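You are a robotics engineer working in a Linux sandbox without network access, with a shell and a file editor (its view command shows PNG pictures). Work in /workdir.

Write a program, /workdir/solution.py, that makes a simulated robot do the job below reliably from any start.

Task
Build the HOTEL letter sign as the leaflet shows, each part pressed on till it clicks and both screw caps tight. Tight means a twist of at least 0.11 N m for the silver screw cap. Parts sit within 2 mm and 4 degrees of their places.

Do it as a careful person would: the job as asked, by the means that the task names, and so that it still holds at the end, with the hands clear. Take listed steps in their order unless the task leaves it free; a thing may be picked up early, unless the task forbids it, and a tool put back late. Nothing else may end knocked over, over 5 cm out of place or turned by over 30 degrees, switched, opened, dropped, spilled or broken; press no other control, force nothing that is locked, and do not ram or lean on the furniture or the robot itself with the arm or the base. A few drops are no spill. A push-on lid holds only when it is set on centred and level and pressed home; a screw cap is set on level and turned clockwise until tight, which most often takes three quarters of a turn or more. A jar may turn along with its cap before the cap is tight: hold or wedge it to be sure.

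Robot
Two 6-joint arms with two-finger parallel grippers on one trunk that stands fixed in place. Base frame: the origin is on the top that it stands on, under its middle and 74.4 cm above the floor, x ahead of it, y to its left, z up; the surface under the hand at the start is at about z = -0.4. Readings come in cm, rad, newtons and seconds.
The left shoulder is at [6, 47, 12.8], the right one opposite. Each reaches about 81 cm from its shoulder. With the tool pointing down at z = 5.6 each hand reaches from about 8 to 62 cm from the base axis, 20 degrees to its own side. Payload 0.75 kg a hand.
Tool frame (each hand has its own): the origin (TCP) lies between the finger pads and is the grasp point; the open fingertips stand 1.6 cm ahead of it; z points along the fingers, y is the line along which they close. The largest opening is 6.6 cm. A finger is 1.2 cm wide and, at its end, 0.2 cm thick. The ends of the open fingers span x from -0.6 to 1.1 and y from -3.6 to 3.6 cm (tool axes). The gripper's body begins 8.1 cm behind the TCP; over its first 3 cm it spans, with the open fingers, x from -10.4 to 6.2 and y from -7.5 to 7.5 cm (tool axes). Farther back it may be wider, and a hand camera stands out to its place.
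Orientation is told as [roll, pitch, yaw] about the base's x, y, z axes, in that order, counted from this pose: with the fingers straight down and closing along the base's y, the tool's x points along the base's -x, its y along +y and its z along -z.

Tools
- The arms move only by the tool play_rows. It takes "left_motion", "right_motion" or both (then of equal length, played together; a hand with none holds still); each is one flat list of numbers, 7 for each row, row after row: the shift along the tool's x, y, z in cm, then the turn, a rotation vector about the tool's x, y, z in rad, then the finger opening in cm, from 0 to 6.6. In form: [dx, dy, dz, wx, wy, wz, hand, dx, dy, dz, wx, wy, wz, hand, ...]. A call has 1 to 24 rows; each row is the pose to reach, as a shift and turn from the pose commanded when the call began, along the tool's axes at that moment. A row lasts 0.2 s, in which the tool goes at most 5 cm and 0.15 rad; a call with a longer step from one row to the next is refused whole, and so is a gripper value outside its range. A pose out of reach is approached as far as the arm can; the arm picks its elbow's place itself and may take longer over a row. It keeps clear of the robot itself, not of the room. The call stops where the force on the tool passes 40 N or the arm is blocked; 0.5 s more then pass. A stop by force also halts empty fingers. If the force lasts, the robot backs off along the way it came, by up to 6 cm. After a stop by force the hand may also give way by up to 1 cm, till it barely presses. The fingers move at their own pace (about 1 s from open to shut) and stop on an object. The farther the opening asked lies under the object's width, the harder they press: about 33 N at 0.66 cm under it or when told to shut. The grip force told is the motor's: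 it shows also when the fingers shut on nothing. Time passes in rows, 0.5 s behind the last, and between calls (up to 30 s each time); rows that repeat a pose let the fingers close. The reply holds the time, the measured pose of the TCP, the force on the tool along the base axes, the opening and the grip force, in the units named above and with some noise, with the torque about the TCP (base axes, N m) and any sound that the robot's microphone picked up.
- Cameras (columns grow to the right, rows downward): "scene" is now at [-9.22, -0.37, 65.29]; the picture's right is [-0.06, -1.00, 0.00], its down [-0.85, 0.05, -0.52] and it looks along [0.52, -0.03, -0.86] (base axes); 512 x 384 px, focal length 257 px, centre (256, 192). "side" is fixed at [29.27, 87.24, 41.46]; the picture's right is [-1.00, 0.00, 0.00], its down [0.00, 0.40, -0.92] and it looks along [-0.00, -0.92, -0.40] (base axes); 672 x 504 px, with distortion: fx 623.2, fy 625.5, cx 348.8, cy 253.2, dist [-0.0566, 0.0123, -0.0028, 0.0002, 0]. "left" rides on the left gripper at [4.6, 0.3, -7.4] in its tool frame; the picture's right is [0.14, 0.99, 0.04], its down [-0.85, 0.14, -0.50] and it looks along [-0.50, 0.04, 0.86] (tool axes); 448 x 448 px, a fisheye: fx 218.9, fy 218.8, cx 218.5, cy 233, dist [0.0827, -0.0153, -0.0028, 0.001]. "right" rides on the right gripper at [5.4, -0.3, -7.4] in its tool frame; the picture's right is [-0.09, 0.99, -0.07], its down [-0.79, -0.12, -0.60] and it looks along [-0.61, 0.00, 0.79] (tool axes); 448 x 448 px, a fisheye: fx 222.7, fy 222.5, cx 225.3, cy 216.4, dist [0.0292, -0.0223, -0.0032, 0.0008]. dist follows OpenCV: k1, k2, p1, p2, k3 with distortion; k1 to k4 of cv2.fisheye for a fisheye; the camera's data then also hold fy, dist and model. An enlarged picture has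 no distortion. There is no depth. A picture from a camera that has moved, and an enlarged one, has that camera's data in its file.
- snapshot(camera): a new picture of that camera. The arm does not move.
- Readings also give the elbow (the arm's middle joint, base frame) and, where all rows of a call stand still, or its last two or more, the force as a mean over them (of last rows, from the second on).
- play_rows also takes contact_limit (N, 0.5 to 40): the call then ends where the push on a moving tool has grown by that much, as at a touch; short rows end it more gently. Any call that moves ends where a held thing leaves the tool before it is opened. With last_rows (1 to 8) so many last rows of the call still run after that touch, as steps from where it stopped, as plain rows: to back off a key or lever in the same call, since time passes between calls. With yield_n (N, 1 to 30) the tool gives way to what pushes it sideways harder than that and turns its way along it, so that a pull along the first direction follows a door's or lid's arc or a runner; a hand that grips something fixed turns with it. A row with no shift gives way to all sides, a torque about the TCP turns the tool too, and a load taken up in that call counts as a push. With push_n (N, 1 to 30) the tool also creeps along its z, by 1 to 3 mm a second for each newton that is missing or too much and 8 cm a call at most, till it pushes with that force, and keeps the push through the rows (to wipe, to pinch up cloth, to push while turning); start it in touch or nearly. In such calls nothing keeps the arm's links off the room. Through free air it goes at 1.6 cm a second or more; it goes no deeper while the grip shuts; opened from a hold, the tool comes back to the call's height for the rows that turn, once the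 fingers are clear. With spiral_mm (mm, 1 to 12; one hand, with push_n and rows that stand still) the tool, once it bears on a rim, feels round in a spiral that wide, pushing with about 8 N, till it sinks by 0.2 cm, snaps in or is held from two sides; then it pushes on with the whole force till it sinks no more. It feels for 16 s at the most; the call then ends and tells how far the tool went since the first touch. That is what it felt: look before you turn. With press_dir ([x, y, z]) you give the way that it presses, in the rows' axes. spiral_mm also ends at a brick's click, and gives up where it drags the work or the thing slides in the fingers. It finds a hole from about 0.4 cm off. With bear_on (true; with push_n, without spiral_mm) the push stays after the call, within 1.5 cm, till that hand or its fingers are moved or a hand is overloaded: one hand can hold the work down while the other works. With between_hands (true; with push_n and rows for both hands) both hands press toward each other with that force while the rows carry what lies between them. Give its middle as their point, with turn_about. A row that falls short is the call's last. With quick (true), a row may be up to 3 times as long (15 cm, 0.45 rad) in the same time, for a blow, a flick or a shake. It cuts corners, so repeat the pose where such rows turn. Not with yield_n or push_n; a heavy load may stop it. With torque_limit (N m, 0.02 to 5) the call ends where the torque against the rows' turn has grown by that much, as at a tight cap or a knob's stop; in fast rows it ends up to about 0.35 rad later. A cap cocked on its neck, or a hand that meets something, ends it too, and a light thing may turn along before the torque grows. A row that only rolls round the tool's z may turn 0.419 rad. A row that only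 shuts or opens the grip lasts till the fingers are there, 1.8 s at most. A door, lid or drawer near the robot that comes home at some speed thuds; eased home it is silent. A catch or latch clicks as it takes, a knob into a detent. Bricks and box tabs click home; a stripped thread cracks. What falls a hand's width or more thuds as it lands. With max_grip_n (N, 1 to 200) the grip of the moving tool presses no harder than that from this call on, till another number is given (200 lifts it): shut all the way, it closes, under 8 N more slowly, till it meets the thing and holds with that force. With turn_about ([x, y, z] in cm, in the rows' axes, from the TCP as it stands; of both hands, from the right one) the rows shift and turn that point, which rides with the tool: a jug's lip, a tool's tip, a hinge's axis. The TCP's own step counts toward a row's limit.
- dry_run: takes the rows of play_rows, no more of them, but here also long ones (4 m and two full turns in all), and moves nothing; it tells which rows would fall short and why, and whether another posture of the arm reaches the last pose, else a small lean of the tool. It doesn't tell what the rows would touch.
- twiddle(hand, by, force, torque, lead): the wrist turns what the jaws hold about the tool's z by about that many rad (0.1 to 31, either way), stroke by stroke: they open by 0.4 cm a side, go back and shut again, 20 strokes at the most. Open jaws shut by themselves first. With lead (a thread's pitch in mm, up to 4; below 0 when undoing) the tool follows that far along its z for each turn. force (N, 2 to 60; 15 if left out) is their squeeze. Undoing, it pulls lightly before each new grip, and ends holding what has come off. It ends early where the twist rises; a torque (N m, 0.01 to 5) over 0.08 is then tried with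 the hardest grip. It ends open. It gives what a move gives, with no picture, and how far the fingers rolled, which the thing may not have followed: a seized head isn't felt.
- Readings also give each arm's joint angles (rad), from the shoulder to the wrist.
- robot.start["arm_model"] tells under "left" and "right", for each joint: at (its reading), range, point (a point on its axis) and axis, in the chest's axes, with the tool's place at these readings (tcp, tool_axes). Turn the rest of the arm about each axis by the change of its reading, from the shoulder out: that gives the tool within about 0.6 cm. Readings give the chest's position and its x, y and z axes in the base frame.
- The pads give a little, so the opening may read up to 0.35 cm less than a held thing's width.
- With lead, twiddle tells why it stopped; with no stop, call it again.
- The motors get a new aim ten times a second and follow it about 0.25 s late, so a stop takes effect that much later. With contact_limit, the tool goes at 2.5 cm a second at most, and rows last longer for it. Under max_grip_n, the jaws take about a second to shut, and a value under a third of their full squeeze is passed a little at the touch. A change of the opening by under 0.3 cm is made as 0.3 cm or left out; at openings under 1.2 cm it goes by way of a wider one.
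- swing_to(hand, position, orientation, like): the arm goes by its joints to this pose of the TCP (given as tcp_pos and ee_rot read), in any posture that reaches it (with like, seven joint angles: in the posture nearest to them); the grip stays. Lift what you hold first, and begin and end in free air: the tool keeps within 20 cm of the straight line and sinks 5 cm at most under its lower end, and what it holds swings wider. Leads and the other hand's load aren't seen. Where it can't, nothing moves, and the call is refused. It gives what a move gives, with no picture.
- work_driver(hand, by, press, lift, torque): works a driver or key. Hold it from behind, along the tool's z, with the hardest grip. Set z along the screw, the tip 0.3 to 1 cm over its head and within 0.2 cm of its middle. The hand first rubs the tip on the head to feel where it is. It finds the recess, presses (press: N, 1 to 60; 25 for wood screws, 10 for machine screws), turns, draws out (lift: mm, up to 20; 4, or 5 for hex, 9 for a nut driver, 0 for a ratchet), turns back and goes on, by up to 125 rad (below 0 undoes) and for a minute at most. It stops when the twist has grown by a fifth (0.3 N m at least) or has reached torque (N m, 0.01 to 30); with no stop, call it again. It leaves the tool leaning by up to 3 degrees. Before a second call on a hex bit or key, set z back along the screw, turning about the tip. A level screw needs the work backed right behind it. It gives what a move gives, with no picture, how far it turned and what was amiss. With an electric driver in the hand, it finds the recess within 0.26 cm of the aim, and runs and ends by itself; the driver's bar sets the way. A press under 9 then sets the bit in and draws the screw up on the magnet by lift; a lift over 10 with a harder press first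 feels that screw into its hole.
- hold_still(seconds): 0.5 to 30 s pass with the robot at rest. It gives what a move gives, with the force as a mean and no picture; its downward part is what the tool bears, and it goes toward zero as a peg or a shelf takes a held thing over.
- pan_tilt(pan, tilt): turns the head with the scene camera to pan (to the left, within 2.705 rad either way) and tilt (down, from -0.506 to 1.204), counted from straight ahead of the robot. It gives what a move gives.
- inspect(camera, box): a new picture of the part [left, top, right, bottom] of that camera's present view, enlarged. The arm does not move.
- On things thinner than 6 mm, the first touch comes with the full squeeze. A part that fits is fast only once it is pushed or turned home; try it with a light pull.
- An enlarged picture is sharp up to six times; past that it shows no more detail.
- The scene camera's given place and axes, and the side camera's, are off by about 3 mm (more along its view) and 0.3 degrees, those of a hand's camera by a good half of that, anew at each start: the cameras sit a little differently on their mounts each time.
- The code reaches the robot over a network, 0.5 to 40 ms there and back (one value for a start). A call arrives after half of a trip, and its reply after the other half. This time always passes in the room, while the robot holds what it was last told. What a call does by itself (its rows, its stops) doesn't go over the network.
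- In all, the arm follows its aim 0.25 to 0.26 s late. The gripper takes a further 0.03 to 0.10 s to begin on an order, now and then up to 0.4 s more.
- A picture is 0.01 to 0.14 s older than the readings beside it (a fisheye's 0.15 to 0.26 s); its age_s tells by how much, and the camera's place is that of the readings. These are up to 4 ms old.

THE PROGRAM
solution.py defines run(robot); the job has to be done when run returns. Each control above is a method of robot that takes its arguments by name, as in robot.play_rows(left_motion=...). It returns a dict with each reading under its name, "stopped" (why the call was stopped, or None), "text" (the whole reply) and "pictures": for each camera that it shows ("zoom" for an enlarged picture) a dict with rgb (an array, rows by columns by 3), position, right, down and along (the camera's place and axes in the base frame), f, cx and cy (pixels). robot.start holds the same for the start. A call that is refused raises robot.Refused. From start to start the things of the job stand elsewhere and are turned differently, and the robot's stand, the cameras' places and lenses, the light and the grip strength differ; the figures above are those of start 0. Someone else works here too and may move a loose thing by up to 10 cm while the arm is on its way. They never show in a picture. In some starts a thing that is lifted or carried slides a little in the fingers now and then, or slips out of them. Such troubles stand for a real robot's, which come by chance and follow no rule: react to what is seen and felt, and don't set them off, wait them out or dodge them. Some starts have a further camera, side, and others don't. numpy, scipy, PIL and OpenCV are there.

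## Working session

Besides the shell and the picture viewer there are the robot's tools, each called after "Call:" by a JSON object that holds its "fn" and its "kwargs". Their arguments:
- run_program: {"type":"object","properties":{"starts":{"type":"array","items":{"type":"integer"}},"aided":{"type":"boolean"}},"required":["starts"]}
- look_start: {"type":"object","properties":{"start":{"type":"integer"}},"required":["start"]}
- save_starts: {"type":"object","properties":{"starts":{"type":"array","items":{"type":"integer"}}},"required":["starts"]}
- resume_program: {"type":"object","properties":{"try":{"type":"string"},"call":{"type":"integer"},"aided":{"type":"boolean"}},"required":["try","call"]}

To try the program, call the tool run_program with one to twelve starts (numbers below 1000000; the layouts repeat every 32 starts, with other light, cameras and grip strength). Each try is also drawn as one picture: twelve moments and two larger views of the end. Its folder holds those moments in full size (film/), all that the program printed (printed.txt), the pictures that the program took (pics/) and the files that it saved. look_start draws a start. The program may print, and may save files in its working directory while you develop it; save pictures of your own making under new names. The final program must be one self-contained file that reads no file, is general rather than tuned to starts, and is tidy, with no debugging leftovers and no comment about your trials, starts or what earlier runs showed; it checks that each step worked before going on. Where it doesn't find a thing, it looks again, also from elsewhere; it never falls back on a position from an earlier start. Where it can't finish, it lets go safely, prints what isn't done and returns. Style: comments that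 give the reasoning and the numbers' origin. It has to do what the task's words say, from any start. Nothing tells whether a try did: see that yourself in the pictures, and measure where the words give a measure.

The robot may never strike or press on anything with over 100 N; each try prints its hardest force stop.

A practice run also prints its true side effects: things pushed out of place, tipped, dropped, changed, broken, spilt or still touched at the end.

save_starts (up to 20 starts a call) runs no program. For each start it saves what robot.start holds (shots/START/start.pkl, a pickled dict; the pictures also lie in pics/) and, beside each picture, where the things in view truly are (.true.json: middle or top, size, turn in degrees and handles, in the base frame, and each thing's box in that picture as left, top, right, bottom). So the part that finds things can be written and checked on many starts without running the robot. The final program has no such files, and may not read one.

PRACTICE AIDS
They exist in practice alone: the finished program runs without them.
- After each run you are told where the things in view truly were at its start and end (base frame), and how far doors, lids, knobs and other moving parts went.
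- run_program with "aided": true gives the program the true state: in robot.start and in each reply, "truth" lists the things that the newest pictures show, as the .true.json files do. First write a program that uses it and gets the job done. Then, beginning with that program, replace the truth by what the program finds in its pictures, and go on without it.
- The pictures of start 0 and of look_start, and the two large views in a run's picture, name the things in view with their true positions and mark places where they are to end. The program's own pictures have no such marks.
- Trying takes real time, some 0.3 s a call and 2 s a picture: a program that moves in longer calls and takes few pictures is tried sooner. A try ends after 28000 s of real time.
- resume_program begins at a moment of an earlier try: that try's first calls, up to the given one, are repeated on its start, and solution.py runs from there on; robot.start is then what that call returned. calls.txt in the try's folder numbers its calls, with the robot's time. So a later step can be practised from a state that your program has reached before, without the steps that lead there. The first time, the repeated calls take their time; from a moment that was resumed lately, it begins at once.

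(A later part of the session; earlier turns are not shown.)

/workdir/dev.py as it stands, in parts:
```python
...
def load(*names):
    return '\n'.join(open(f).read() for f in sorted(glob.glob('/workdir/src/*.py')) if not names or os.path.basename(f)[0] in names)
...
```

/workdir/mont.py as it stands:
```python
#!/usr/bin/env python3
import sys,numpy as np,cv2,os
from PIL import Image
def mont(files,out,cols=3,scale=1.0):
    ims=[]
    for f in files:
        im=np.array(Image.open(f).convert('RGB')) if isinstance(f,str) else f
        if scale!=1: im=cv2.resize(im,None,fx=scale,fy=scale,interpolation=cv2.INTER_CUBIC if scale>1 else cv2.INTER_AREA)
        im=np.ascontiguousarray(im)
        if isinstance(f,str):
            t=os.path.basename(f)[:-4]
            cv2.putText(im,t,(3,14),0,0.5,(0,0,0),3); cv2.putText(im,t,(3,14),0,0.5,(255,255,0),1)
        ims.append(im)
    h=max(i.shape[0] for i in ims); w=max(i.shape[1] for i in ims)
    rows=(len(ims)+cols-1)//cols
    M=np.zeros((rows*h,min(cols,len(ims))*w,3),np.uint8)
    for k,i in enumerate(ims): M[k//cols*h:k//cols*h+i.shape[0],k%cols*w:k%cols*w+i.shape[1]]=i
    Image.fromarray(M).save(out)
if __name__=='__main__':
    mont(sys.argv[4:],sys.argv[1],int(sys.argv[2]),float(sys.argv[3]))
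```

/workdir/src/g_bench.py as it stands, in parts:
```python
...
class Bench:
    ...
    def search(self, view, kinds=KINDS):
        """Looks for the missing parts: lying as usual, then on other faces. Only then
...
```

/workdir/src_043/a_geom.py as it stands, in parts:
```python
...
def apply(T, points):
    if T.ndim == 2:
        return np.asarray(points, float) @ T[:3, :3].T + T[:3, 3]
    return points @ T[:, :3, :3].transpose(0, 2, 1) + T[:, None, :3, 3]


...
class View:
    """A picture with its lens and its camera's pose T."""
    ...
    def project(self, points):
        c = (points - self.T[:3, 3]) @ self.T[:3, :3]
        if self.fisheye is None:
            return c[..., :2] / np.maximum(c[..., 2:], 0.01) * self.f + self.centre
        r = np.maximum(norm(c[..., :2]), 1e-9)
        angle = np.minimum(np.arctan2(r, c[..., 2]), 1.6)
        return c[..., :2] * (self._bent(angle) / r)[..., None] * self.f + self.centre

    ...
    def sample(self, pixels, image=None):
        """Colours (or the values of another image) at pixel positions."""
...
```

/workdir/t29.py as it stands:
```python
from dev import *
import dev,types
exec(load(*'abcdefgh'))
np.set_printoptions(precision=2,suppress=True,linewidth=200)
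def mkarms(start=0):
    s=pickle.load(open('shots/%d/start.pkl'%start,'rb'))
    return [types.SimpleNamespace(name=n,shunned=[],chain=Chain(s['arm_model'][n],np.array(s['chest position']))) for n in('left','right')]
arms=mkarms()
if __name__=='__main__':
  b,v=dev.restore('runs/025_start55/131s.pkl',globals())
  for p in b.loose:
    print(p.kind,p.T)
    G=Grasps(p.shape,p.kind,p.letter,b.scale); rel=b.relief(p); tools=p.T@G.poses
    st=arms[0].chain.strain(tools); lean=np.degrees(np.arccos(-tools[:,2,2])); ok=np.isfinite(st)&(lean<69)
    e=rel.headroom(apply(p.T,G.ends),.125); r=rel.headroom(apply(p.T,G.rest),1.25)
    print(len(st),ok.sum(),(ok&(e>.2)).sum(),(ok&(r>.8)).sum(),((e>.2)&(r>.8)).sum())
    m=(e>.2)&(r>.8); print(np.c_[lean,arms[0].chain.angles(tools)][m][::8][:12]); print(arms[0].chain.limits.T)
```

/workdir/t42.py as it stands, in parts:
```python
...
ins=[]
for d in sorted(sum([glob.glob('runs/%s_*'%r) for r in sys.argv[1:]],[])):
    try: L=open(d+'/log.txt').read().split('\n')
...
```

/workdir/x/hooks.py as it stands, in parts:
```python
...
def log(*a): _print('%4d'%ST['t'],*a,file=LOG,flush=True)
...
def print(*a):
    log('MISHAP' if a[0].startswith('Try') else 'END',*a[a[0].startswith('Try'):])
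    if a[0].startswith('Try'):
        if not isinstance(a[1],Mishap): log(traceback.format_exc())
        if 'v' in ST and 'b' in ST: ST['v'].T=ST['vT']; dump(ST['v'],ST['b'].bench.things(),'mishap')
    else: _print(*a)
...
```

Call:
{"fn": "run_program", "kwargs": {"starts": [154,155,156,157,158,159,160,161,162,163,164,165]}}

```text
start 154: the program ran to its end; ended at 1476 s after 831 calls; force stops 0; side effects: none; picture: runs/044_start154/film.png
truly, at the start (base frame, cm): grey light module middle [32.2, 23.7, 0.8], turned 5.0 degrees; grey light module middle [44.1, 22.5, 0.9], turned 71.0 degrees; grey light module middle [44.9, 17.9, 0.8], turned -112.0 degrees; grey light module middle [46.2, 8.9, 0.8], turned 123.0 degrees; grey light module middle [44.3, -2.0, 0.8], turned 6.0 degrees; white letter h block middle [36.5, 7.0, 1.5], turned 70.0 degrees; white letter o block middle [41.1, 30.5, 1.5], turned 107.0 degrees; white letter t block middle [38.3, -1.3, 1.5], turned -84.0 degrees; white letter e block middle [35.0, 39.2, 1.1], turned -178.0 degrees; white letter l block middle [37.6, 15.4, 1.5], turned -156.0 degrees; yellow letter h face middle [24.1, -35.8, 0.7], turned -62.0 degrees; yellow letter o face middle [38.4, -8.5, 0.7], turned 40.0 degrees; yellow letter t face middle [48.4, -39.2, 0.2], turned 99.0 degrees; yellow letter e face middle [37.4, -30.8, 0.7], turned -50.0 degrees; yellow letter l face middle [42.1, -15.7, 0.7], turned 102.0 degrees; red light bar middle [49.1, -15.3, 1.0], turned 89.0 degrees
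truly, at the end (base frame, cm): grey light module middle [26.4, -2.4, 1.6], turned -84.0 degrees; grey light module middle [24.8, 14.1, 1.6], turned 97.0 degrees; grey light module middle [27.7, -15.4, 1.6], turned 96.0 degrees; grey light module middle [27.0, -8.0, 1.6], turned -84.0 degrees; grey light module middle [25.5, 6.7, 1.6], turned -85.0 degrees; white letter h block middle [24.9, 12.3, 2.6], turned 95.0 degrees; white letter o block middle [25.7, 4.9, 2.6], turned 95.0 degrees; white letter t block middle [26.4, -2.4, 2.6], turned -84.0 degrees; white letter e block middle [27.2, -9.8, 2.6], turned -84.0 degrees; white letter l block middle [27.9, -17.1, 2.6], turned -83.0 degrees; yellow letter h face middle [24.9, 12.3, 3.9], turned -85.0 degrees; yellow letter o face middle [25.7, 4.9, 3.9], turned 95.0 degrees; yellow letter t face middle [26.4, -2.4, 3.9], turned -85.0 degrees; yellow letter e face middle [27.2, -9.8, 3.9], turned -84.0 degrees; yellow letter l face middle [27.9, -17.1, 3.9], turned -84.0 degrees; red light bar middle [20.6, -3.0, 1.7], turned 96.0 degrees
The sign is built.

start 155: the program ran to its end; ended at 1396 s after 788 calls; force stops 0; side effects: none; picture: runs/044_start155/film.png
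truly, at the start (base frame, cm): grey light module middle [39.8, 30.8, 0.2], turned 82.0 degrees; grey light module middle [48.7, 13.0, 1.2], turned -17.0 degrees; grey light module middle [48.3, 6.4, 1.2], turned 154.0 degrees; grey light module middle [50.7, -1.1, 1.2], turned 64.0 degrees; grey light module middle [47.4, -13.3, 1.1], turned 153.0 degrees; white letter h block middle [39.7, -0.4, 1.8], turned -106.0 degrees; white letter o block middle [40.6, 18.2, 1.8], turned 140.0 degrees; white letter t block middle [53.1, 22.8, 1.8], turned 79.0 degrees; white letter e block middle [41.4, -8.3, 1.8], turned -95.0 degrees; white letter l block middle [39.3, 8.8, 1.8], turned -89.0 degrees; yellow letter h face middle [41.7, -43.7, 1.0], turned 134.0 degrees; yellow letter o face middle [38.7, -15.6, 1.0], turned -103.0 degrees; yellow letter t face middle [39.0, -31.4, 1.0], turned 166.0 degrees; yellow letter e face middle [25.8, -47.3, 0.1], turned 65.0 degrees; yellow letter l face middle [40.7, -22.4, 1.0], turned 98.0 degrees; red light bar middle [47.9, -23.2, 1.3], turned 75.0 degrees
truly, at the end (base frame, cm): grey light module middle [28.6, -20.1, 1.8], turned -91.0 degrees; grey light module middle [29.4, 8.9, 1.8], turned 89.0 degrees; grey light module middle [29.2, 1.6, 1.8], turned -92.0 degrees; grey light module middle [28.8, -12.9, 1.8], turned -91.0 degrees; grey light module middle [29.0, -7.3, 1.8], turned -92.0 degrees; white letter h block middle [29.4, 7.2, 2.9], turned 89.0 degrees; white letter o block middle [29.2, -0.1, 2.9], turned 89.0 degrees; white letter t block middle [29.0, -7.3, 2.9], turned -91.0 degrees; white letter e block middle [28.7, -14.6, 2.9], turned -92.0 degrees; white letter l block middle [28.5, -21.9,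 2.9], turned -91.0 degrees; yellow letter h face middle [29.4, 7.2, 4.2], turned -91.0 degrees; yellow letter o face middle [29.2, -0.1, 4.2], turned -91.0 degrees; yellow letter t face middle [29.0, -7.3, 4.2], turned -91.0 degrees; yellow letter e face middle [28.7, -14.6, 4.2], turned -92.0 degrees; yellow letter l face middle [28.5, -21.9, 4.2], turned -91.0 degrees; red light bar middle [23.2, -7.2, 2.0], turned -92.0 degrees
The sign is built.

start 156: the program ran to its end; ended at 1472 s after 825 calls; force stops 0; side effects: none; picture: runs/044_start156/film.png
truly, at the start (base frame, cm): grey light module middle [46.9, 36.1, 1.1], turned -109.0 degrees; grey light module middle [47.3, 31.1, 1.3], turned -74.0 degrees; grey light module middle [49.2, 23.0, 1.1], turned -178.0 degrees; grey light module middle [51.2, 8.9, 1.1], turned 125.0 degrees; grey light module middle [49.6, 4.6, 1.1], turned 45.0 degrees; white letter h block middle [37.2, 39.3, 1.9], turned -132.0 degrees; white letter o block middle [43.1, 7.8, 1.9], turned -67.0 degrees; white letter t block middle [41.1, 17.0, 1.9], turned 26.0 degrees; white letter e block middle [45.5, 48.4, 1.5], turned -155.0 degrees; white letter l block middle [38.6, 30.2, 1.9], turned -80.0 degrees; yellow letter h face middle [42.8, -0.6, 1.0], turned -76.0 degrees; yellow letter o face middle [42.8, -11.7, 1.0], turned -84.0 degrees; yellow letter t face middle [50.1, -27.5, 1.0], turned -30.0 degrees; yellow letter e face middle [27.8, -25.2, 1.0], turned -96.0 degrees; yellow letter l face middle [43.8, -19.6, 1.0], turned 92.0 degrees; red light bar middle [53.4, -10.6, 1.4], turned 87.0 degrees
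truly, at the end (base frame, cm): grey light module middle [30.7, -0.9, 2.0], turned -83.0 degrees; grey light module middle [28.0, 21.9, 2.0], turned 96.0 degrees; grey light module middle [30.0, 4.9, 2.0], turned -83.0 degrees; grey light module middle [31.6, -8.4, 2.0], turned -83.0 degrees; grey light module middle [28.9, 14.3, 2.0], turned -84.0 degrees; white letter h block middle [28.2, 20.1, 3.1], turned -83.0 degrees; white letter o block middle [29.1, 12.5, 3.1], turned -83.0 degrees; white letter t block middle [30.0, 4.9, 3.1], turned -84.0 degrees; white letter e block middle [30.9, -2.7, 3.1], turned -83.0 degrees; white letter l block middle [31.8, -10.3, 3.1], turned -83.0 degrees; yellow letter h face middle [28.2, 20.1, 4.4], turned -83.0 degrees; yellow letter o face middle [29.1, 12.5, 4.4], turned 97.0 degrees; yellow letter t face middle [30.0, 4.9, 4.4], turned -84.0 degrees; yellow letter e face middle [30.9, -2.7, 4.4], turned -83.0 degrees; yellow letter l face middle [31.8, -10.3, 4.4], turned -83.0 degrees; red light bar middle [24.0, 4.2, 2.1], turned 97.0 degrees
The sign is built.

start 157: the program ran to its end; ended at 1504 s after 815 calls; force stops 0; side effects: none; picture: runs/044_start157/film.png
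truly, at the start (base frame, cm): grey light module middle [51.2, 34.0, 1.2], turned 20.0 degrees; grey light module middle [48.3, 18.5, 1.2], turned 42.0 degrees; grey light module middle [50.5, 12.4, 1.3], turned 134.0 degrees; grey light module middle [48.5, 4.6, 1.2], turned 163.0 degrees; grey light module middle [53.6, 2.4, 1.2], turned -126.0 degrees; white letter h block middle [42.4, 5.4, 1.9], turned 1.0 degrees; white letter o block middle [44.7, -3.2, 1.9], turned 100.0 degrees; white letter t block middle [36.4, 34.1, 1.9], turned 111.0 degrees; white letter e block middle [39.2, 22.0, 1.9], turned 92.0 degrees; white letter l block middle [41.7, 14.1, 1.9], turned 104.0 degrees; yellow letter h face middle [46.8, -18.8, 1.1], turned 32.0 degrees; yellow letter o face middle [44.9, -10.4, 1.1], turned 111.0 degrees; yellow letter t face middle [51.4, -34.9, 1.1], turned 105.0 degrees; yellow letter e face middle [48.0, -28.6, 1.1], turned 102.0 degrees; yellow letter l face middle [34.6, -35.5, 1.1], turned 72.0 degrees; red light bar middle [53.7, -17.5, 1.5], turned -86.0 degrees
truly, at the end (base frame, cm): grey light module middle [31.9, -10.2, 2.0], turned 97.0 degrees; grey light module middle [30.1, 5.0, 2.0], turned -83.0 degrees; grey light module middle [29.2, 12.6, 2.0], turned -84.0 degrees; grey light module middle [32.8, -17.8, 2.0], turned 97.0 degrees; grey light module middle [31.2, -4.4, 2.0], turned -84.0 degrees; white letter h block middle [29.4, 10.8, 3.1], turned 97.0 degrees; white letter o block middle [30.3, 3.2, 3.1], turned 97.0 degrees; white letter t block middle [31.2, -4.4, 3.1], turned -84.0 degrees; white letter e block middle [32.1, -12.0, 3.1], turned -83.0 degrees; white letter l block middle [33.0, -19.6, 3.1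], turned -83.0 degrees; yellow letter h face middle [29.4, 10.8, 4.5], turned -83.0 degrees; yellow letter o face middle [30.3, 3.2, 4.5], turned -83.0 degrees; yellow letter t face middle [31.2, -4.4, 4.5], turned -84.0 degrees; yellow letter e face middle [32.1, -12.0, 4.5], turned -83.0 degrees; yellow letter l face middle [33.0, -19.6, 4.5], turned -83.0 degrees; red light bar middle [25.1, -5.1, 2.1], turned 97.0 degrees
The sign is built.

start 158: the program ran to its end; ended at 1346 s after 781 calls; force stops 0; side effects: none; picture: runs/044_start158/film.png
truly, at the start (base frame, cm): grey light module middle [47.3, 32.6, 1.1], turned -119.0 degrees; grey light module middle [45.7, 19.3, 1.1], turned 134.0 degrees; grey light module middle [49.8, 10.3, 1.1], turned 132.0 degrees; grey light module middle [51.3, -9.5, 1.1], turned -128.0 degrees; grey light module middle [52.0, -3.2, 1.1], turned -77.0 degrees; white letter h block middle [40.9, 11.2, 1.7], turned 57.0 degrees; white letter o block middle [40.0, -4.1, 1.7], turned 130.0 degrees; white letter t block middle [40.5, 4.0, 1.7], turned 78.0 degrees; white letter e block middle [53.5, 25.7, 1.4], turned 21.0 degrees; white letter l block middle [35.8, 23.4, 1.7], turned -37.0 degrees; yellow letter h face middle [42.7, -21.7, 0.9], turned 84.0 degrees; yellow letter o face middle [40.9, -13.0, 0.9], turned -90.0 degrees; yellow letter t face middle [42.4, -30.6, 0.9], turned 98.0 degrees; yellow letter e face middle [43.9, -38.5, 0.9], turned -76.0 degrees; yellow letter l face middle [27.8, -35.4, 0.9], turned -53.0 degrees; red light bar middle [50.5, -25.8, 1.0], turned -82.0 degrees
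truly, at the end (base frame, cm): grey light module middle [29.1, -5.7, 1.8], turned 96.0 degrees; grey light module middle [27.2, 11.3, 1.8], turned 96.0 degrees; grey light module middle [28.0, 3.7, 1.8], turned -84.0 degrees; grey light module middle [30.6, -19.2, 1.8], turned 96.0 degrees; grey light module middle [29.7, -11.5, 1.8], turned 96.0 degrees; white letter h block middle [27.4, 9.5, 2.9], turned 96.0 degrees; white letter o block middle [28.2, 1.9, 2.9], turned 96.0 degrees; white letter t block middle [29.1, -5.7, 2.9], turned -84.0 degrees; white letter e block middle [29.9, -13.3, 2.9], turned -84.0 degrees; white letter l block middle [30.8, -21.0, 2.9], turned -84.0 degrees; yellow letter h face middle [27.4, 9.5, 4.3], turned -84.0 degrees; yellow letter o face middle [28.2, 1.9, 4.3], turned -84.0 degrees; yellow letter t face middle [29.1, -5.7, 4.3], turned -84.0 degrees; yellow letter e face middle [29.9, -13.3, 4.3], turned -84.0 degrees; yellow letter l face middle [30.8, -21.0, 4.3], turned -84.0 degrees; red light bar middle [23.0, -6.4, 1.9], turned 96.0 degrees
The sign is built.

start 159: the program ran to its end; ended at 1348 s after 765 calls; force stops 0; side effects: none; picture: runs/044_start159/film.png
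truly, at the start (base frame, cm): grey light module middle [52.8, 28.3, 0.5], turned -116.0 degrees; grey light module middle [45.7, 22.8, 1.4], turned 10.0 degrees; grey light module middle [44.4, 12.5, 1.4], turned 64.0 degrees; grey light module middle [45.8, 4.9, 1.4], turned 117.0 degrees; grey light module middle [48.0, -4.6, 1.4], turned 7.0 degrees; white letter h block middle [38.5, 7.4, 1.9], turned 91.0 degrees; white letter o block middle [36.0, 33.6, 1.9], turned -156.0 degrees; white letter t block middle [48.0, 35.2, 1.9], turned -132.0 degrees; white letter e block middle [38.6, 17.4, 1.9], turned 174.0 degrees; white letter l block middle [40.3, -0.6, 1.9], turned -73.0 degrees; yellow letter h face middle [38.8, -8.7, 1.1], turned -96.0 degrees; yellow letter o face middle [35.4, -36.8, 1.1], turned -92.0 degrees; yellow letter t face middle [40.0, -17.9, 1.1], turned -6.0 degrees; yellow letter e face middle [17.6, -31.3, 1.1], turned 97.0 degrees; yellow letter l face middle [39.3, -26.9, 1.1], turned 86.0 degrees; red light bar middle [47.9, -16.5, 1.2], turned -80.0 degrees
truly, at the end (base frame, cm): grey light module middle [26.8, -6.6, 2.0], turned -89.0 degrees; grey light module middle [26.6, -0.9, 2.0], turned -88.0 degrees; grey light module middle [26.5, 8.2, 2.0], turned 91.0 degrees; grey light module middle [26.3, 15.6, 2.0], turned -89.0 degrees; grey light module middle [26.9, -14.0, 2.0], turned 92.0 degrees; white letter h block middle [26.3, 13.9, 3.1], turned 91.0 degrees; white letter o block middle [26.5, 6.5, 3.1], turned -88.0 degrees; white letter t block middle [26.6, -0.9, 3.1], turned -88.0 degrees; white letter e block middle [26.8, -8.3, 3.1], turned -88.0 degrees; white letter l block middle [26.9, -15.8, 3.1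], turned -88.0 degrees; yellow letter h face middle [26.3, 13.9, 4.4], turned -88.0 degrees; yellow letter o face middle [26.5, 6.5, 4.4], turned -88.0 degrees; yellow letter t face middle [26.6, -0.9, 4.4], turned -88.0 degrees; yellow letter e face middle [26.8, -8.3, 4.4], turned -88.0 degrees; yellow letter l face middle [26.9, -15.8, 4.4], turned -88.0 degrees; red light bar middle [20.8, -1.1, 2.1], turned 91.0 degrees
The sign is built.

start 160: the program ran to its end; ended at 1518 s after 851 calls; force stops 0; side effects: none; picture: runs/044_start160/film.png
truly, at the start (base frame, cm): grey light module middle [46.6, 34.3, 1.0], turned -18.0 degrees; grey light module middle [42.9, 20.1, 1.1], turned -127.0 degrees; grey light module middle [44.8, 12.8, 1.0], turned 153.0 degrees; grey light module middle [44.3, 6.9, 1.0], turned -95.0 degrees; grey light module middle [45.4, -1.6, 1.0], turned -111.0 degrees; white letter h block middle [38.3, -3.3, 1.7], turned 92.0 degrees; white letter o block middle [32.5, 23.4, 1.7], turned 166.0 degrees; white letter t block middle [37.2, 38.6, 0.8], turned -76.0 degrees; white letter e block middle [36.1, 5.5, 1.7], turned 102.0 degrees; white letter l block middle [36.2, 14.1, 1.7], turned -54.0 degrees; yellow letter h face middle [37.9, -42.1, 0.5], turned -175.0 degrees; yellow letter o face middle [38.3, -11.6, 0.9], turned -89.0 degrees; yellow letter t face middle [24.0, -34.4, 0.9], turned -59.0 degrees; yellow letter e face middle [28.7, -42.5, 0.5], turned 111.0 degrees; yellow letter l face middle [42.5, -21.4, 0.9], turned 94.0 degrees; red light bar middle [48.6, -16.6, 1.2], turned 91.0 degrees
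truly, at the end (base frame, cm): grey light module middle [24.8, 6.2, 1.8], turned -85.0 degrees; grey light module middle [24.2, 13.6, 1.8], turned -85.0 degrees; grey light module middle [25.6, -3.0, 1.8], turned -85.0 degrees; grey light module middle [26.7, -16.0, 1.8], turned -85.0 degrees; grey light module middle [26.1, -8.6, 1.8], turned -85.0 degrees; white letter h block middle [24.3, 11.8, 2.9], turned -86.0 degrees; white letter o block middle [25.0, 4.4, 2.9], turned -84.0 degrees; white letter t block middle [25.6, -3.0, 2.9], turned -86.0 degrees; white letter e block middle [26.3, -10.4, 2.9], turned -85.0 degrees; white letter l block middle [26.9, -17.8, 2.9], turned -86.0 degrees; yellow letter h face middle [24.3, 11.8, 4.1], turned 94.0 degrees; yellow letter o face middle [25.0, 4.4, 4.1], turned -85.0 degrees; yellow letter t face middle [25.6, -3.0, 4.1], turned -86.0 degrees; yellow letter e face middle [26.3, -10.4, 4.1], turned -85.0 degrees; yellow letter l face middle [26.9, -17.8, 4.1], turned -86.0 degrees; red light bar middle [19.7, -3.5, 1.9], turned 95.0 degrees
The sign is built.

start 161: the program ran to its end; ended at 1726 s after 952 calls; force stops 0; side effects: none; picture: runs/044_start161/film.png
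truly, at the start (base frame, cm): grey light module middle [50.1, 25.4, 1.0], turned 109.0 degrees; grey light module middle [41.7, 15.7, 1.0], turned -76.0 degrees; grey light module middle [46.6, 7.0, 1.0], turned -76.0 degrees; grey light module middle [47.0, 13.5, 1.0], turned -95.0 degrees; grey light module middle [49.9, -8.5, 1.0], turned -135.0 degrees; white letter h block middle [40.9, 2.6, 1.7], turned -53.0 degrees; white letter o block middle [41.4, -6.1, 1.7], turned -73.0 degrees; white letter t block middle [43.6, 30.6, 1.7], turned 82.0 degrees; white letter e block middle [37.0, 22.4, 1.7], turned 176.0 degrees; white letter l block middle [40.5, 9.2, 1.7], turned -95.0 degrees; yellow letter h face middle [38.0, -15.2, 0.9], turned 9.0 degrees; yellow letter o face middle [44.9, -39.7, 0.9], turned -69.0 degrees; yellow letter t face middle [42.3, -31.2, 0.9], turned 108.0 degrees; yellow letter e face middle [41.6, -24.4, 0.9], turned 102.0 degrees; yellow letter l face middle [25.5, -39.8, 0.9], turned -62.0 degrees; red light bar middle [51.2, -21.4, 1.0], turned -94.0 degrees
truly, at the end (base frame, cm): grey light module middle [28.2, -6.8, 1.8], turned 91.0 degrees; grey light module middle [27.9, 10.0, 1.8], turned 91.0 degrees; grey light module middle [28.3, -12.5, 1.8], turned 91.0 degrees; grey light module middle [28.0, 2.5, 1.8], turned -89.0 degrees; grey light module middle [28.5, -20.0, 1.8], turned 91.0 degrees; white letter h block middle [27.9, 8.2, 2.9], turned 91.0 degrees; white letter o block middle [28.1, 0.7, 2.9], turned -89.0 degrees; white letter t block middle [28.2, -6.8, 2.9], turned -89.0 degrees; white letter e block middle [28.4, -14.3, 2.9], turned -89.0 degrees; white letter l block middle [28.5, -21.8, 2.9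], turned -89.0 degrees; yellow letter h face middle [27.9, 8.2, 4.2], turned -90.0 degrees; yellow letter o face middle [28.1, 0.7, 4.2], turned -89.0 degrees; yellow letter t face middle [28.2, -6.8, 4.2], turned -89.0 degrees; yellow letter e face middle [28.4, -14.3, 4.2], turned -89.0 degrees; yellow letter l face middle [28.5, -21.8, 4.2], turned -89.0 degrees; red light bar middle [22.3, -6.9, 1.9], turned 91.0 degrees
The sign is built.

start 162: the program ran to its end; ended at 1643 s after 914 calls; force stops 0; side effects: none; picture: runs/044_start162/film.png
truly, at the start (base frame, cm): grey light module middle [49.6, 26.7, 0.9], turned 20.0 degrees; grey light module middle [50.2, 19.0, 1.1], turned -8.0 degrees; grey light module middle [53.0, 9.7, 0.9], turned -176.0 degrees; grey light module middle [52.8, -0.3, 0.9], turned 93.0 degrees; grey light module middle [51.7, -6.0, 0.9], turned -82.0 degrees; white letter h block middle [42.3, 2.9, 1.6], turned 93.0 degrees; white letter o block middle [42.7, -5.0, 1.6], turned 160.0 degrees; white letter t block middle [39.2, 30.2, 1.6], turned 132.0 degrees; white letter e block middle [42.3, 18.3, 1.6], turned -14.0 degrees; white letter l block middle [41.1, 9.9, 1.6], turned 97.0 degrees; yellow letter h face middle [46.2, -42.9, 0.5], turned 80.0 degrees; yellow letter o face middle [25.5, -39.5, 0.9], turned -105.0 degrees; yellow letter t face middle [41.9, -20.2, 0.9], turned 92.0 degrees; yellow letter e face middle [42.5, -28.7, 0.9], turned 81.0 degrees; yellow letter l face middle [44.5, -11.6, 0.9], turned 98.0 degrees; red light bar middle [51.9, -18.2, 1.2], turned -80.0 degrees
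truly, at the end (base frame, cm): grey light module middle [30.9, -5.6, 1.7], turned 93.0 degrees; grey light module middle [30.2, 10.5, 1.7], turned 93.0 degrees; grey light module middle [30.5, 3.3, 1.7], turned -87.0 degrees; grey light module middle [31.2, -11.1, 1.7], turned -87.0 degrees; grey light module middle [31.5, -18.3, 1.7], turned 92.0 degrees; white letter h block middle [30.2, 8.8, 2.8], turned -87.0 degrees; white letter o block middle [30.6, 1.6, 2.8], turned 93.0 degrees; white letter t block middle [30.9, -5.6, 2.8], turned -87.0 degrees; white letter e block middle [31.2, -12.8, 2.8], turned -87.0 degrees; white letter l block middle [31.6, -20.0, 2.8], turned -88.0 degrees; yellow letter h face middle [30.2, 8.8, 4.0], turned -87.0 degrees; yellow letter o face middle [30.6, 1.6, 4.0], turned -87.0 degrees; yellow letter t face middle [30.9, -5.6, 4.0], turned -87.0 degrees; yellow letter e face middle [31.2, -12.8, 4.0], turned -87.0 degrees; yellow letter l face middle [31.6, -20.0, 4.0], turned -88.0 degrees; red light bar middle [25.2, -5.9, 1.8], turned -87.0 degrees
The sign is built.

start 163: the program ran to its end; ended at 1318 s after 747 calls; force stops 0; side effects: none; picture: runs/044_start163/film.png
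truly, at the start (base frame, cm): grey light module middle [51.7, 33.0, 0.8], turned -18.0 degrees; grey light module middle [50.9, 20.5, 0.8], turned 17.0 degrees; grey light module middle [50.5, 13.9, 0.8], turned 136.0 degrees; grey light module middle [48.6, 6.7, 0.8], turned 91.0 degrees; grey light module middle [49.7, 3.0, 0.8], turned -156.0 degrees; white letter h block middle [40.1, 27.5, 1.4], turned 98.0 degrees; white letter o block middle [40.2, 9.4, 1.4], turned -108.0 degrees; white letter t block middle [34.9, 36.6, 1.4], turned -64.0 degrees; white letter e block middle [42.5, 19.0, 1.4], turned -98.0 degrees; white letter l block middle [39.4, 1.4, 1.4], turned 84.0 degrees; yellow letter h face middle [36.1, -32.3, 0.6], turned 67.0 degrees; yellow letter o face middle [39.7, -6.0, 0.6], turned -110.0 degrees; yellow letter t face middle [38.4, -22.2, 0.6], turned 132.0 degrees; yellow letter e face middle [22.8, -36.0, 0.6], turned -51.0 degrees; yellow letter l face middle [40.0, -13.4, 0.6], turned -97.0 degrees; red light bar middle [47.6, -9.4, 0.7], turned -87.0 degrees
truly, at the end (base frame, cm): grey light module middle [28.3, 0.9, 1.5], turned -93.0 degrees; grey light module middle [28.6, 10.0, 1.5], turned -93.0 degrees; grey light module middle [28.9, 17.4, 1.5], turned -93.0 degrees; grey light module middle [28.1, -4.7, 1.5], turned 87.0 degrees; grey light module middle [27.8, -12.1, 1.5], turned -92.0 degrees; white letter h block middle [28.8, 15.7, 2.5], turned 87.0 degrees; white letter o block middle [28.6, 8.3, 2.5], turned -93.0 degrees; white letter t block middle [28.3, 0.9, 2.5], turned -93.0 degrees; white letter e block middle [28.0, -6.5, 2.5], turned -93.0 degrees; white letter l block middle [27.8, -13.9, 2.5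], turned -92.0 degrees; yellow letter h face middle [28.8, 15.7, 3.8], turned 87.0 degrees; yellow letter o face middle [28.6, 8.3, 3.8], turned -94.0 degrees; yellow letter t face middle [28.3, 0.9, 3.8], turned -93.0 degrees; yellow letter e face middle [28.0, -6.5, 3.8], turned -93.0 degrees; yellow letter l face middle [27.8, -13.9, 3.8], turned -92.0 degrees; red light bar middle [22.4, 1.1, 1.6], turned 88.0 degrees
The sign is built.

start 164: the program ran to its end; ended at 1434 s after 808 calls; force stops 0; side effects: none; picture: runs/044_start164/film.png
truly, at the start (base frame, cm): grey light module middle [41.5, 19.1, 1.4], turned 130.0 degrees; grey light module middle [50.5, 17.3, 1.4], turned 1.0 degrees; grey light module middle [50.6, 12.3, 1.4], turned -114.0 degrees; grey light module middle [50.3, 3.5, 1.4], turned 53.0 degrees; grey light module middle [50.2, -0.5, 1.4], turned 42.0 degrees; white letter h block middle [42.5, 3.8, 2.0], turned 12.0 degrees; white letter o block middle [43.9, -4.5, 2.0], turned 86.0 degrees; white letter t block middle [40.9, 32.9, 2.0], turned -176.0 degrees; white letter e block middle [51.5, 37.1, 1.2], turned -140.0 degrees; white letter l block middle [39.2, 11.4, 2.0], turned 116.0 degrees; yellow letter h face middle [46.1, -41.5, 1.0], turned -137.0 degrees; yellow letter o face middle [42.7, -19.3, 1.2], turned -79.0 degrees; yellow letter t face middle [41.7, -12.1, 1.2], turned 91.0 degrees; yellow letter e face middle [29.9, -40.8, 1.2], turned -67.0 degrees; yellow letter l face middle [44.9, -29.4, 1.2], turned -95.0 degrees; red light bar middle [50.8, -18.3, 1.3], turned -80.0 degrees
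truly, at the end (base frame, cm): grey light module middle [29.1, 11.0, 2.1], turned 95.0 degrees; grey light module middle [29.8, 3.8, 2.1], turned 95.0 degrees; grey light module middle [31.1, -10.6, 2.1], turned 96.0 degrees; grey light module middle [31.8, -17.8, 2.1], turned -84.0 degrees; grey light module middle [30.6, -5.1, 2.1], turned -85.0 degrees; white letter h block middle [29.2, 9.3, 3.1], turned -84.0 degrees; white letter o block middle [29.9, 2.1, 3.1], turned -84.0 degrees; white letter t block middle [30.6, -5.1, 3.1], turned -84.0 degrees; white letter e block middle [31.3, -12.3, 3.1], turned -85.0 degrees; white letter l block middle [32.0, -19.5, 3.1], turned -85.0 degrees; yellow letter h face middle [29.2, 9.3, 4.4], turned 96.0 degrees; yellow letter o face middle [29.9, 2.1, 4.4], turned -84.0 degrees; yellow letter t face middle [30.6, -5.1, 4.4], turned -84.0 degrees; yellow letter e face middle [31.3, -12.3, 4.4], turned -85.0 degrees; yellow letter l face middle [32.0, -19.5, 4.4], turned -85.0 degrees; red light bar middle [24.9, -5.7, 2.2], turned 95.0 degrees
The sign is built.

start 165: the program ran to its end; ended at 1483 s after 832 calls; force stops 0; side effects: none; picture: runs/044_start165/film.png
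truly, at the start (base frame, cm): grey light module middle [41.1, 40.1, 1.0], turned -3.0 degrees; grey light module middle [50.9, 22.9, 1.1], turned 132.0 degrees; grey light module middle [45.4, 18.5, 1.0], turned -173.0 degrees; grey light module middle [48.8, 13.2, 1.1], turned 64.0 degrees; grey light module middle [51.1, -0.1, 1.0], turned -85.0 degrees; white letter h block middle [40.7, 10.7, 1.7], turned 112.0 degrees; white letter o block middle [42.3, 3.8, 1.7], turned -69.0 degrees; white letter t block middle [35.1, 39.7, 1.7], turned 93.0 degrees; white letter e block middle [38.0, 28.5, 1.7], turned 109.0 degrees; white letter l block middle [40.2, 19.1, 1.7], turned -57.0 degrees; yellow letter h face middle [46.2, -36.0, 0.9], turned -2.0 degrees; yellow letter o face middle [43.3, -4.1, 0.9], turned 120.0 degrees; yellow letter t face middle [29.1, -33.3, 0.9], turned 141.0 degrees; yellow letter e face middle [43.2, -14.7, 0.9], turned 114.0 degrees; yellow letter l face middle [44.0, -22.5, 0.9], turned 51.0 degrees; red light bar middle [50.3, -12.5, 1.2], turned 94.0 degrees
truly, at the end (base frame, cm): grey light module middle [28.5, 1.7, 1.8], turned 93.0 degrees; grey light module middle [27.7, 19.0, 1.8], turned -87.0 degrees; grey light module middle [29.2, -11.9, 1.8], turned 93.0 degrees; grey light module middle [28.1, 11.3, 1.8], turned 93.0 degrees; grey light module middle [28.8, -4.2, 1.8], turned 93.0 degrees; white letter h block middle [27.8, 17.2, 2.9], turned 93.0 degrees; white letter o block middle [28.1, 9.5, 2.9], turned 93.0 degrees; white letter t block middle [28.5, 1.7, 2.9], turned -88.0 degrees; white letter e block middle [28.9, -6.0, 2.9], turned -87.0 degrees; white letter l block middle [29.2, -13.7, 2.9], turned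 -87.0 degrees; yellow letter h face middle [27.8, 17.2, 4.3], turned -87.0 degrees; yellow letter o face middle [28.1, 9.5, 4.3], turned -87.0 degrees; yellow letter t face middle [28.5, 1.7, 4.3], turned -88.0 degrees; yellow letter e face middle [28.9, -6.0, 4.3], turned -87.0 degrees; yellow letter l face middle [29.2, -13.7, 4.3], turned -87.0 degrees; red light bar middle [22.4, 1.4, 1.9], turned -87.0 degrees
The sign is built.
```

```bash
cd /workdir; ./chk 044; python3 mont.py v/a.png 4 0.62 $(for d in runs/044_*; do ls $d/*survey.jpg | tail -1; done) >/dev/null; cat > ends.py <<'E'
# final survey of each run of a batch: the plate only
from t29 import *
import t29,sys
ims=[]
for d in sorted(glob.glob('runs/%s_*'%sys.argv[1])):
    v,T,k=pickle.load(open(sorted(glob.glob(d+'/*s.pkl'))[-1],'rb'))[:3]; w=View.__new__(View); vars(w).update(v); w.rgb=np.float32(w.rgb)
    y,x=np.mgrid[9:-8:170j,-24:24:480j]; im=np.uint8(w.sample(w.project(apply(T,np.dstack([x,y,0*x])))))
    cv2.putText(im,d.split('start')[1],(3,16),0,.6,(0,255,0),2); ims.append(im)
mont(ims,'v/a.png',3,1)
E
python3 ends.py 044
```

```text
154: 1219 l:held thing left the too|
155: 120 has just been moved|
156: 1050 isn't in its seat|1287 isn't where it was|
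157: 766 r:held thing left the tool|
158: 827 l:held thing left the tool|1312 r:held thing left the too|
159: 
160: 
161: 
162: 336 isn't where it was|502 isn't where it was|
163: 
164: 
165: 447 isn't where it was|729 isn't where it was|
044_start15  745 MOVE block E right [15. push [] stands [] ['stopped in row 11 (rig']
044_start15  804 MOVE face H left [13.84 push [] stands [] ['stopped in row 15 (lef']
044_start16 1148 MOVE bar  right [15.65  push ['2', '1', '1', '1', '1', '18', '24', '29', '33', '0', '18', '24', '29', '0'] stands ['-0.07', '-0.01'] []
16 16 16 16 16 16 16 16 16 16 16 16 
5:31,26 5:24,30 5:15,32 4:30,25 5:19,28 5:-2,27 5:18,26 4:27,25 4:23,28 5:25,25 5:-5,27 4:28,32 6:-1,35 5:27,36 5:4,29 5:24,30 6:22,29 6:19,25 5:16,29 5:13,23 5:32,19 6:6,17 4:30,32 5:-6,34 
```

View /workdir/v/a.png

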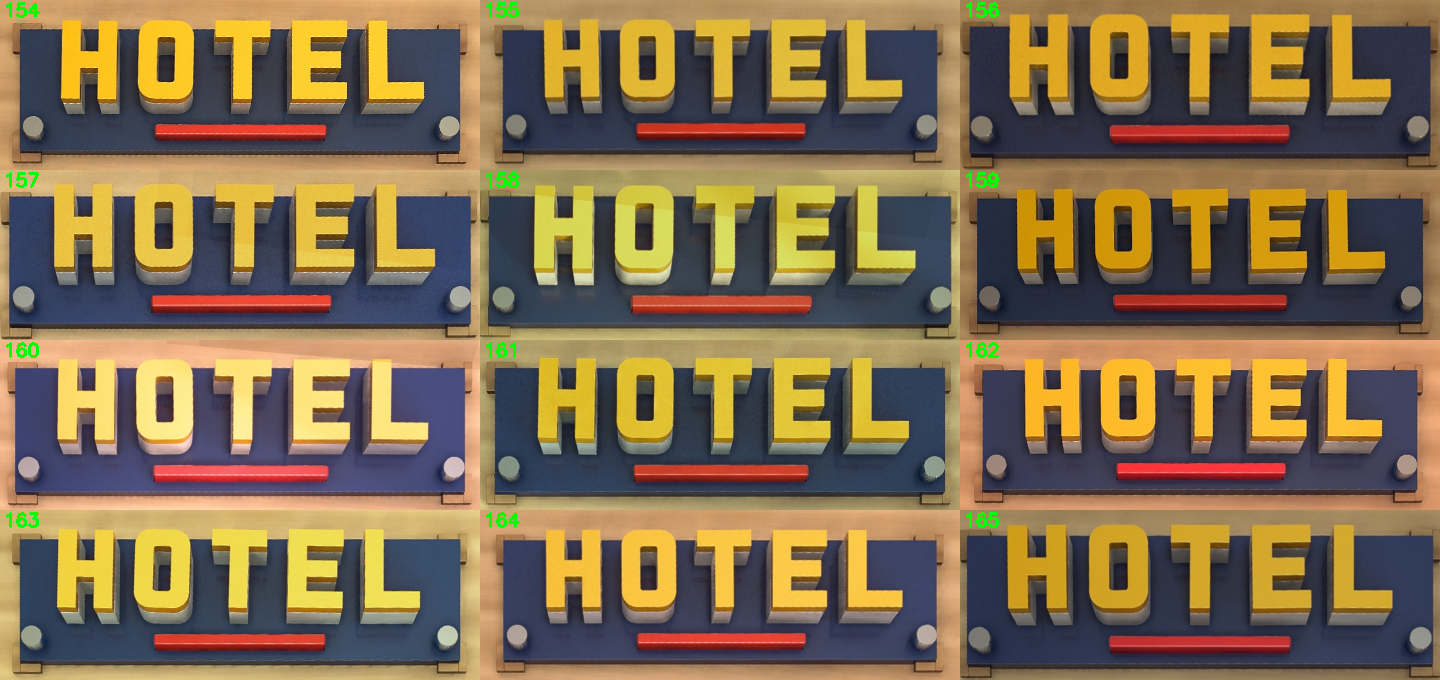

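```bash
cd /workdir && ./lg 044_start164 "TWIST|MOVE cap" | tail -7 | cut -c1-120; W=150 ./seg 044_start156 1020 1090 | head -24; ./lg 044_start162 "part \.[0-5]|part 0"; ./lg 044_start165 "part \.[0-5]|part 0"; cat t45.py
```

```text
1227 MOVE cap left [23.34 26.56 1.14] -> [22.34 13.85 2.19] seat lean 0 0 w 1.97 cost .1 wall 1636
1267 TWIST [-.01 -.04 -.01 -.04 -.04 .03 .06 .03 .08 .06 .08 .08] w 1.91
1300 TWIST [.09 .08 .11 .07 .08 .08 .07 .07 .08 .1 .1 .07] w 1.91
1337 TWIST [.06 .04 .03 .1 .1 .04 .04 .05 .09 .07 .09 .11] w 1.95
1372 TWIST [.07 .1 .02 .06 .04 .08 .06 .09 .04 .12 .1 .06] w 1.88
1406 TWIST [.06 .05 .06 .11 .07 .07 .07 .25 .25 .21 .25 .18] w 1.91
1427 TWIST [.21 .25 .18 .03 -.01 -.05 -.05 -.01 -.02 .02 .06 .17] w 1.91
1024 #112 look .85/398 [-.01 .07 -.08] hold .96 [.12 -.04 -0 0 .03 .01] w 1.05
1031 lower [-.28 -.56 .73 -.02 .13 0] [-.33 -.69 .69 -.02 .13 0] [-2.7 -5.2 10.5]
1033 push 3 [.14 -.76 .37 -.01 .11 -.01] [24.05 3.12 2.08] [3.9 .1 8.4]
1035 push 1 [.14 -.58 .33 0 .1 -0] [24.07 2.94 2.06] [3.8 .2 7.2]
1036 push 1 [.13 -.53 .32 0 .1 -0] [24.09 2.89 2.05] [3 3.9 11.4]
1038 push 1 [.15 -.21 .3 .01 .1 -.01] [24.11 2.57 2.05] [3.5 2.6 12.4]
1039 push 1 [.12 .27 .09 .03 .09 -0] [24.19 2.1 1.88] [4.2 5 8.4]
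1041 push 1 [.12 .27 .05 .03 .09 -0] [24.2 2.09 1.85] [5.1 6.7 8.5]
1042 push 1 [.14 .28 .03 .03 .09 -0] [24.18 2.08 1.83] [5.7 10.6 10.2]
1045 lower [.13 .29 .14 .03 .09 -0] [.11 .23 .03 .03 .09 -.01] [-.3 -.9 7.3]
1050 #113 look .84/545 [-.05 .01 .01] STANDS .94 [.03 .03 .36 .03 0 -0]
1050 MISHAP the part isn't in its seat
1059 #114 SURVEY missing [] scale .983 [28.67 4.94 1.52]
1065 #115 look .91/661 [-.11 .04 -.07] STANDS .98 [.03 -.02 .34 -.04 0 0]
1070 lower [-.4 1.9 11.4]
1071 HEARD snap None [1.1 -2.3 17.5]
1071 push 18 [24.07 4.36 2.76] [1.1 -2.3 17.5]
1072 push 0 [23.99 4.54 2.78] [-.3 -.2 -.5]
1073 MOVE cap left [20.2 35.43 1.1] -> [21.56 25.6 2.26] seat lean 0 0 w 2.09 cost .1 wall 1565
1078 #116 look .90/613 [-.01 .02 .04] part .82 [-.07 -.06 -0 0 0 -0] 
1089 #117 look .93/402 [.01 -.05 .03] took True .79 w 2.04 miss [.15 -.12 .08]
1090 #118 look .97/280 [-.08 .11 -.01] hold .98 [-.02 .01 -0 -0 .04 0] w 2.04
 69 #8 look .90/1083 [-.17 .21 -.1] part .78 [-.09 -.01 -0 0 -0 .01] [1 -1 0 0]
 115 #13 look .90/787 [-.16 .05 .02] part .89 [.01 -.03 0 -0 -0 -.02] [0 -1 -1 0]
 145 #16 look .92/1043 [.01 -.01 -.02] part .90 [-.12 0 0 0 -0 .04] [.23 -1 -1 0]
 174 #19 look .83/883 [.1 .03 -.07] part .97 [-.27 0 0 0 -0 0] [1 -.01 0 0]
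 221 #24 look .88/479 [-.06 .04 -.04] part .81 [.04 -.02 -0 0 -0 .01] [1 -1 0 0]
 255 #27 look .90/970 [.01 -.01 .01] part .95 [-.43 -.25 .02 0 -0 -.01] [1 0 0 0]
 297 #32 look .91/582 [-.03 .04 .1] part .90 [.05 .09 -0 -0 0 -.02] [.42 0 -1 -1]
 336 #35 look .94/298 [.1 -.02 .04] part .14 [-.52 -.46 -.06 -1.48 .53 -.01] [0 0 0 -1]
 357 #37 look .93/1012 [-.17 .06 -.07] part .87 [-.01 .01 -0 -0 0 -.05] [.54 0 -.28 -1]
 396 #40 look .86/877 [-.1 -.07 -.03] part .90 [-.06 .06 0 0 0 0] [1 0 -.28 -1]
 422 #43 look .83/1039 [-.02 -0 -.02] part .87 [.38 -.17 0 0 -0 0] [1 -.11 0 0]
 469 #48 look .94/477 [.06 -.03 .12] part .83 [-.06 .01 -0 0 -0 -.01] [.88 -1 0 0]
 502 #51 look .88/1000 [-.01 .01 -0] part .59 [-.67 .17 .23 .14 -.65 -.04] [1 0 0 -1]
 520 #53 look .89/1081 [-.03 -.06 -.04] part .96 [-.05 -.07 -.02 -0 0 0] [1 -.01 0 -1]
 548 #57 look .81/977 [-.05 .06 -.03] part .97 [.05 -.01 -.01 -0 -0 -0] 
 599 #63 look .87/952 [-.07 -.03 .02] part .97 [.04 .03 -.01 -0 -0 -0] 
 645 #69 look .94/513 [.03 .03 -.04] part .99 [.02 .04 -0 -0 -0 -0] 
 677 #72 look .94/784 [.08 -.02 .05] part .98 [0 .03 .02 -0 0 0] 
 764 #82 look .95/611 [.03 .02 .09] part .93 [-.04 -.04 .02 -0 0 -0] 
 806 #88 look .92/746 [.06 .12 -.1] part .96 [.08 .13 0 0 -0 -0] 
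 837 #91 look .96/633 [.03 .04 .08] part .94 [-.06 -.1 .02 0 0 -0] 
 929 #102 look .95/235 [-.04 .03 -.01] part .99 [.03 .03 -.01 0 0 0] 
 975 #107 look .89/434 [-.14 -.09 .06] part .95 [-.06 -.04 -0 -0 -0 0] 
1019 #112 look .76/523 [.06 .11 -0] part .92 [.01 .05 -0 -0 -0 .01] 
1069 #117 look .93/92 [.04 -.06 .09] part .95 [.06 -.06 -.04 0 -.02 0] 
1101 #120 look .89/467 [.07 .08 -.01] part .98 [0 .09 .01 0 -0 -0] 
1145 #125 look .92/391 [-.07 .01 -.14] part .98 [-.06 -.07 .14 -.05 .18 -0] 
1199 #130 look .88/425 [.06 -.07 -.06] part .88 [.04 -.08 -0 0 0 -.01] 
1408 #140 look .82/219 [-.09 -.01 .14] part .92 [-.12 -.03 0 0 0 -0] 
1437 #143 look .89/710 [.19 -.09 .2] part .54 [-.03 .05 -.04 -0 0 0] 
 73 #8 look .86/686 [-.14 .03 .13] part .77 [-.06 -.08 -0 0 -0 0] [1 -.83 0 0]
 120 #13 look .88/1024 [-.11 -.01 -.06] part .87 [-.09 -.05 -0 0 -0 -0] [1 -.94 0 -1]
 168 #18 look .91/587 [-.11 -.02 .11] part .80 [-.01 .03 0 0 -0 0] [1 -1 0 0]
 205 #21 look .90/1280 [-.05 -.11 -.09] part .98 [-.43 .07 0 -0 -0 -0] [1 0 0 .16]
 245 #26 look .91/647 [-.02 .09 .34] part .77 [.06 -.05 -.02 0 -0 .02] [0 -1 -.74 0]
 281 #29 look .92/1030 [-.07 -.03 .05] part .78 [-.03 -.07 .02 0 0 .02] [.21 -1 -.74 0]
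 317 #32 look .89/1331 [-.11 -.07 -.03] part .98 [-.19 .08 0 -0 -0 -.04] [1 0 0 0]
 381 #38 look .89/610 [.03 -.04 .04] part .89 [-.14 -.17 -.04 -.67 -.07 -.09] [.4 -1 -1 0]
 389 #39 look .84/398 [.03 -.02 -0] part .89 [-.03 0 -0 0 0 -.01] [.54 -1 -1 0]
 412 #42 look .83/763 [.18 .06 .05] part .88 [-.05 -.11 0 -0 -0 .03] [.59 -1 -1 0]
 447 #45 look .82/1004 [.06 -.04 -.01] part .60 [-.36 .15 .07 -.22 -.66 -.09] [1 0 0 -1]
 465 #47 look .84/975 [-.12 -.02 -.08] part .97 [-.07 .07 0 0 -0 -0] [1 -1 0 0]
 506 #52 look .83/781 [.04 .02 .16] part .95 [-.01 -.01 -0 0 -0 0] 
 547 #58 look .93/325 [-.04 -.03 .04] part .98 [-.03 .01 -0 -0 -0 0] 
 596 #64 look .87/995 [-.04 .01 .02] part .97 [.05 -0 -.01 0 -0 -0] 
 646 #70 look .91/262 [.07 .05 .09] part .94 [.02 -.01 -0 -0 -0 -0] 
 696 #76 look .99/206 [.04 0 -.02] part .95 [.05 .02 -.01 0 -0 0] 
 729 #79 look .95/790 [.13 .04 .02] part .00 [-.21 -.56 .02 -0 -0 .01] 
 746 #81 look .95/618 [.1 .03 .19] part .94 [.03 -.06 .02 -0 -0 0] 
 789 #87 look .96/547 [-.05 .08 .17] part .99 [-.03 .03 -0 0 -0 -0] 
 832 #92 look .87/684 [.05 .03 .26] part .99 [-.03 .05 .01 0 -0 0] 
 880 #97 look .93/997 [-.03 .02 -.01] part .93 [.01 -.01 -0 0 0 -.01] 
 922 #102 look .79/424 [.08 -.07 .01] part .93 [.05 -.09 .01 -0 0 0] 
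 954 #105 look .93/532 [.1 .06 -.01] part .98 [-.06 .11 .01 0 -0 -.01] 
1000 #110 look .95/222 [-.06 .07 .01] part .97 [-.03 .11 -.01 -0 0 -0] 
1030 #113 look .90/857 [.09 .01 -.03] part .81 [-.15 0 .01 -0 0 0] 
1073 #118 look .98/235 [-.24 -.1 -.05] part .96 [-.02 .07 -0 0 0 0] 
1138 #123 look .89/544 [.02 -.08 .01] part .81 [-.09 -.05 -0 0 0 -0] 
1285 #131 look .90/268 [-.05 .09 .07] part .81 [-.09 -.02 0 -0 -0 0] 
1318 #134 look .91/1019 [.04 -.11 .04] part .58 [.03 -.04 -.06 -0 0 -0] 
import glob,re,sys,numpy as np
np.set_printoptions(precision=2,suppress=True,linewidth=200)
for f in sorted(glob.glob('runs/%s*/log.txt'%sys.argv[1])):
    caps=[]
    for l in open(f):
        if 'MOVE cap' in l: caps.append([])
        if 'TWIST' in l: caps[-1].append((int(l.split()[0]),np.array(re.search(r'\[(.*)\]',l).group(1).split(),float)))
    for c in caps:
        if c: print(f[5:-8],len(c),'free %.2f max %.2f'%(np.median([x[1] for x in c[:-1]] or 0),np.max([x[1] for x in c[:-1]] or 0)),'last',' '.join('%d'%round(100*x) for x in c[-1][1][-8:]))
```

```bash
cd /workdir && python3 - <<'E'
import glob,re,numpy as np
S={}
for f in glob.glob('runs/0[34]*/log.txt'):
    for l in open(f):
        if 'MOVE' in l: k=l.split()[2]; z=float(l.split(']')[0].split()[-1])
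        m=re.search(r'part (\d\.\d+)',l)
        if m and k=='cap': S.setdefault('plate' if z>1.8 else 'mat' if z>.8 else 'table',[]).append(float(m.group(1)))
for k in S: print(k,len(S[k]),sorted(S[k])[:12],np.median(S[k]))
E
sed -i "s/glob.glob('\/workdir\/runs\/%s\/%03d\*.jpg'%(d,int(a)))\[0\]/sorted(glob.glob('\/workdir\/runs\/%s\/%03d*.jpg'%(d,int(a))))[-1]/" crop; ./crop 044_start162 51 143 044_start165 45 134
```

```text
mat 108 [0.73, 0.74, 0.77, 0.78, 0.8, 0.8, 0.8, 0.8, 0.81, 0.81, 0.81, 0.81] 0.86
table 151 [0.22, 0.43, 0.46, 0.49, 0.5, 0.54, 0.55, 0.57, 0.58, 0.58, 0.58, 0.59] 0.81
plate 1 [0.74] 0.74
```

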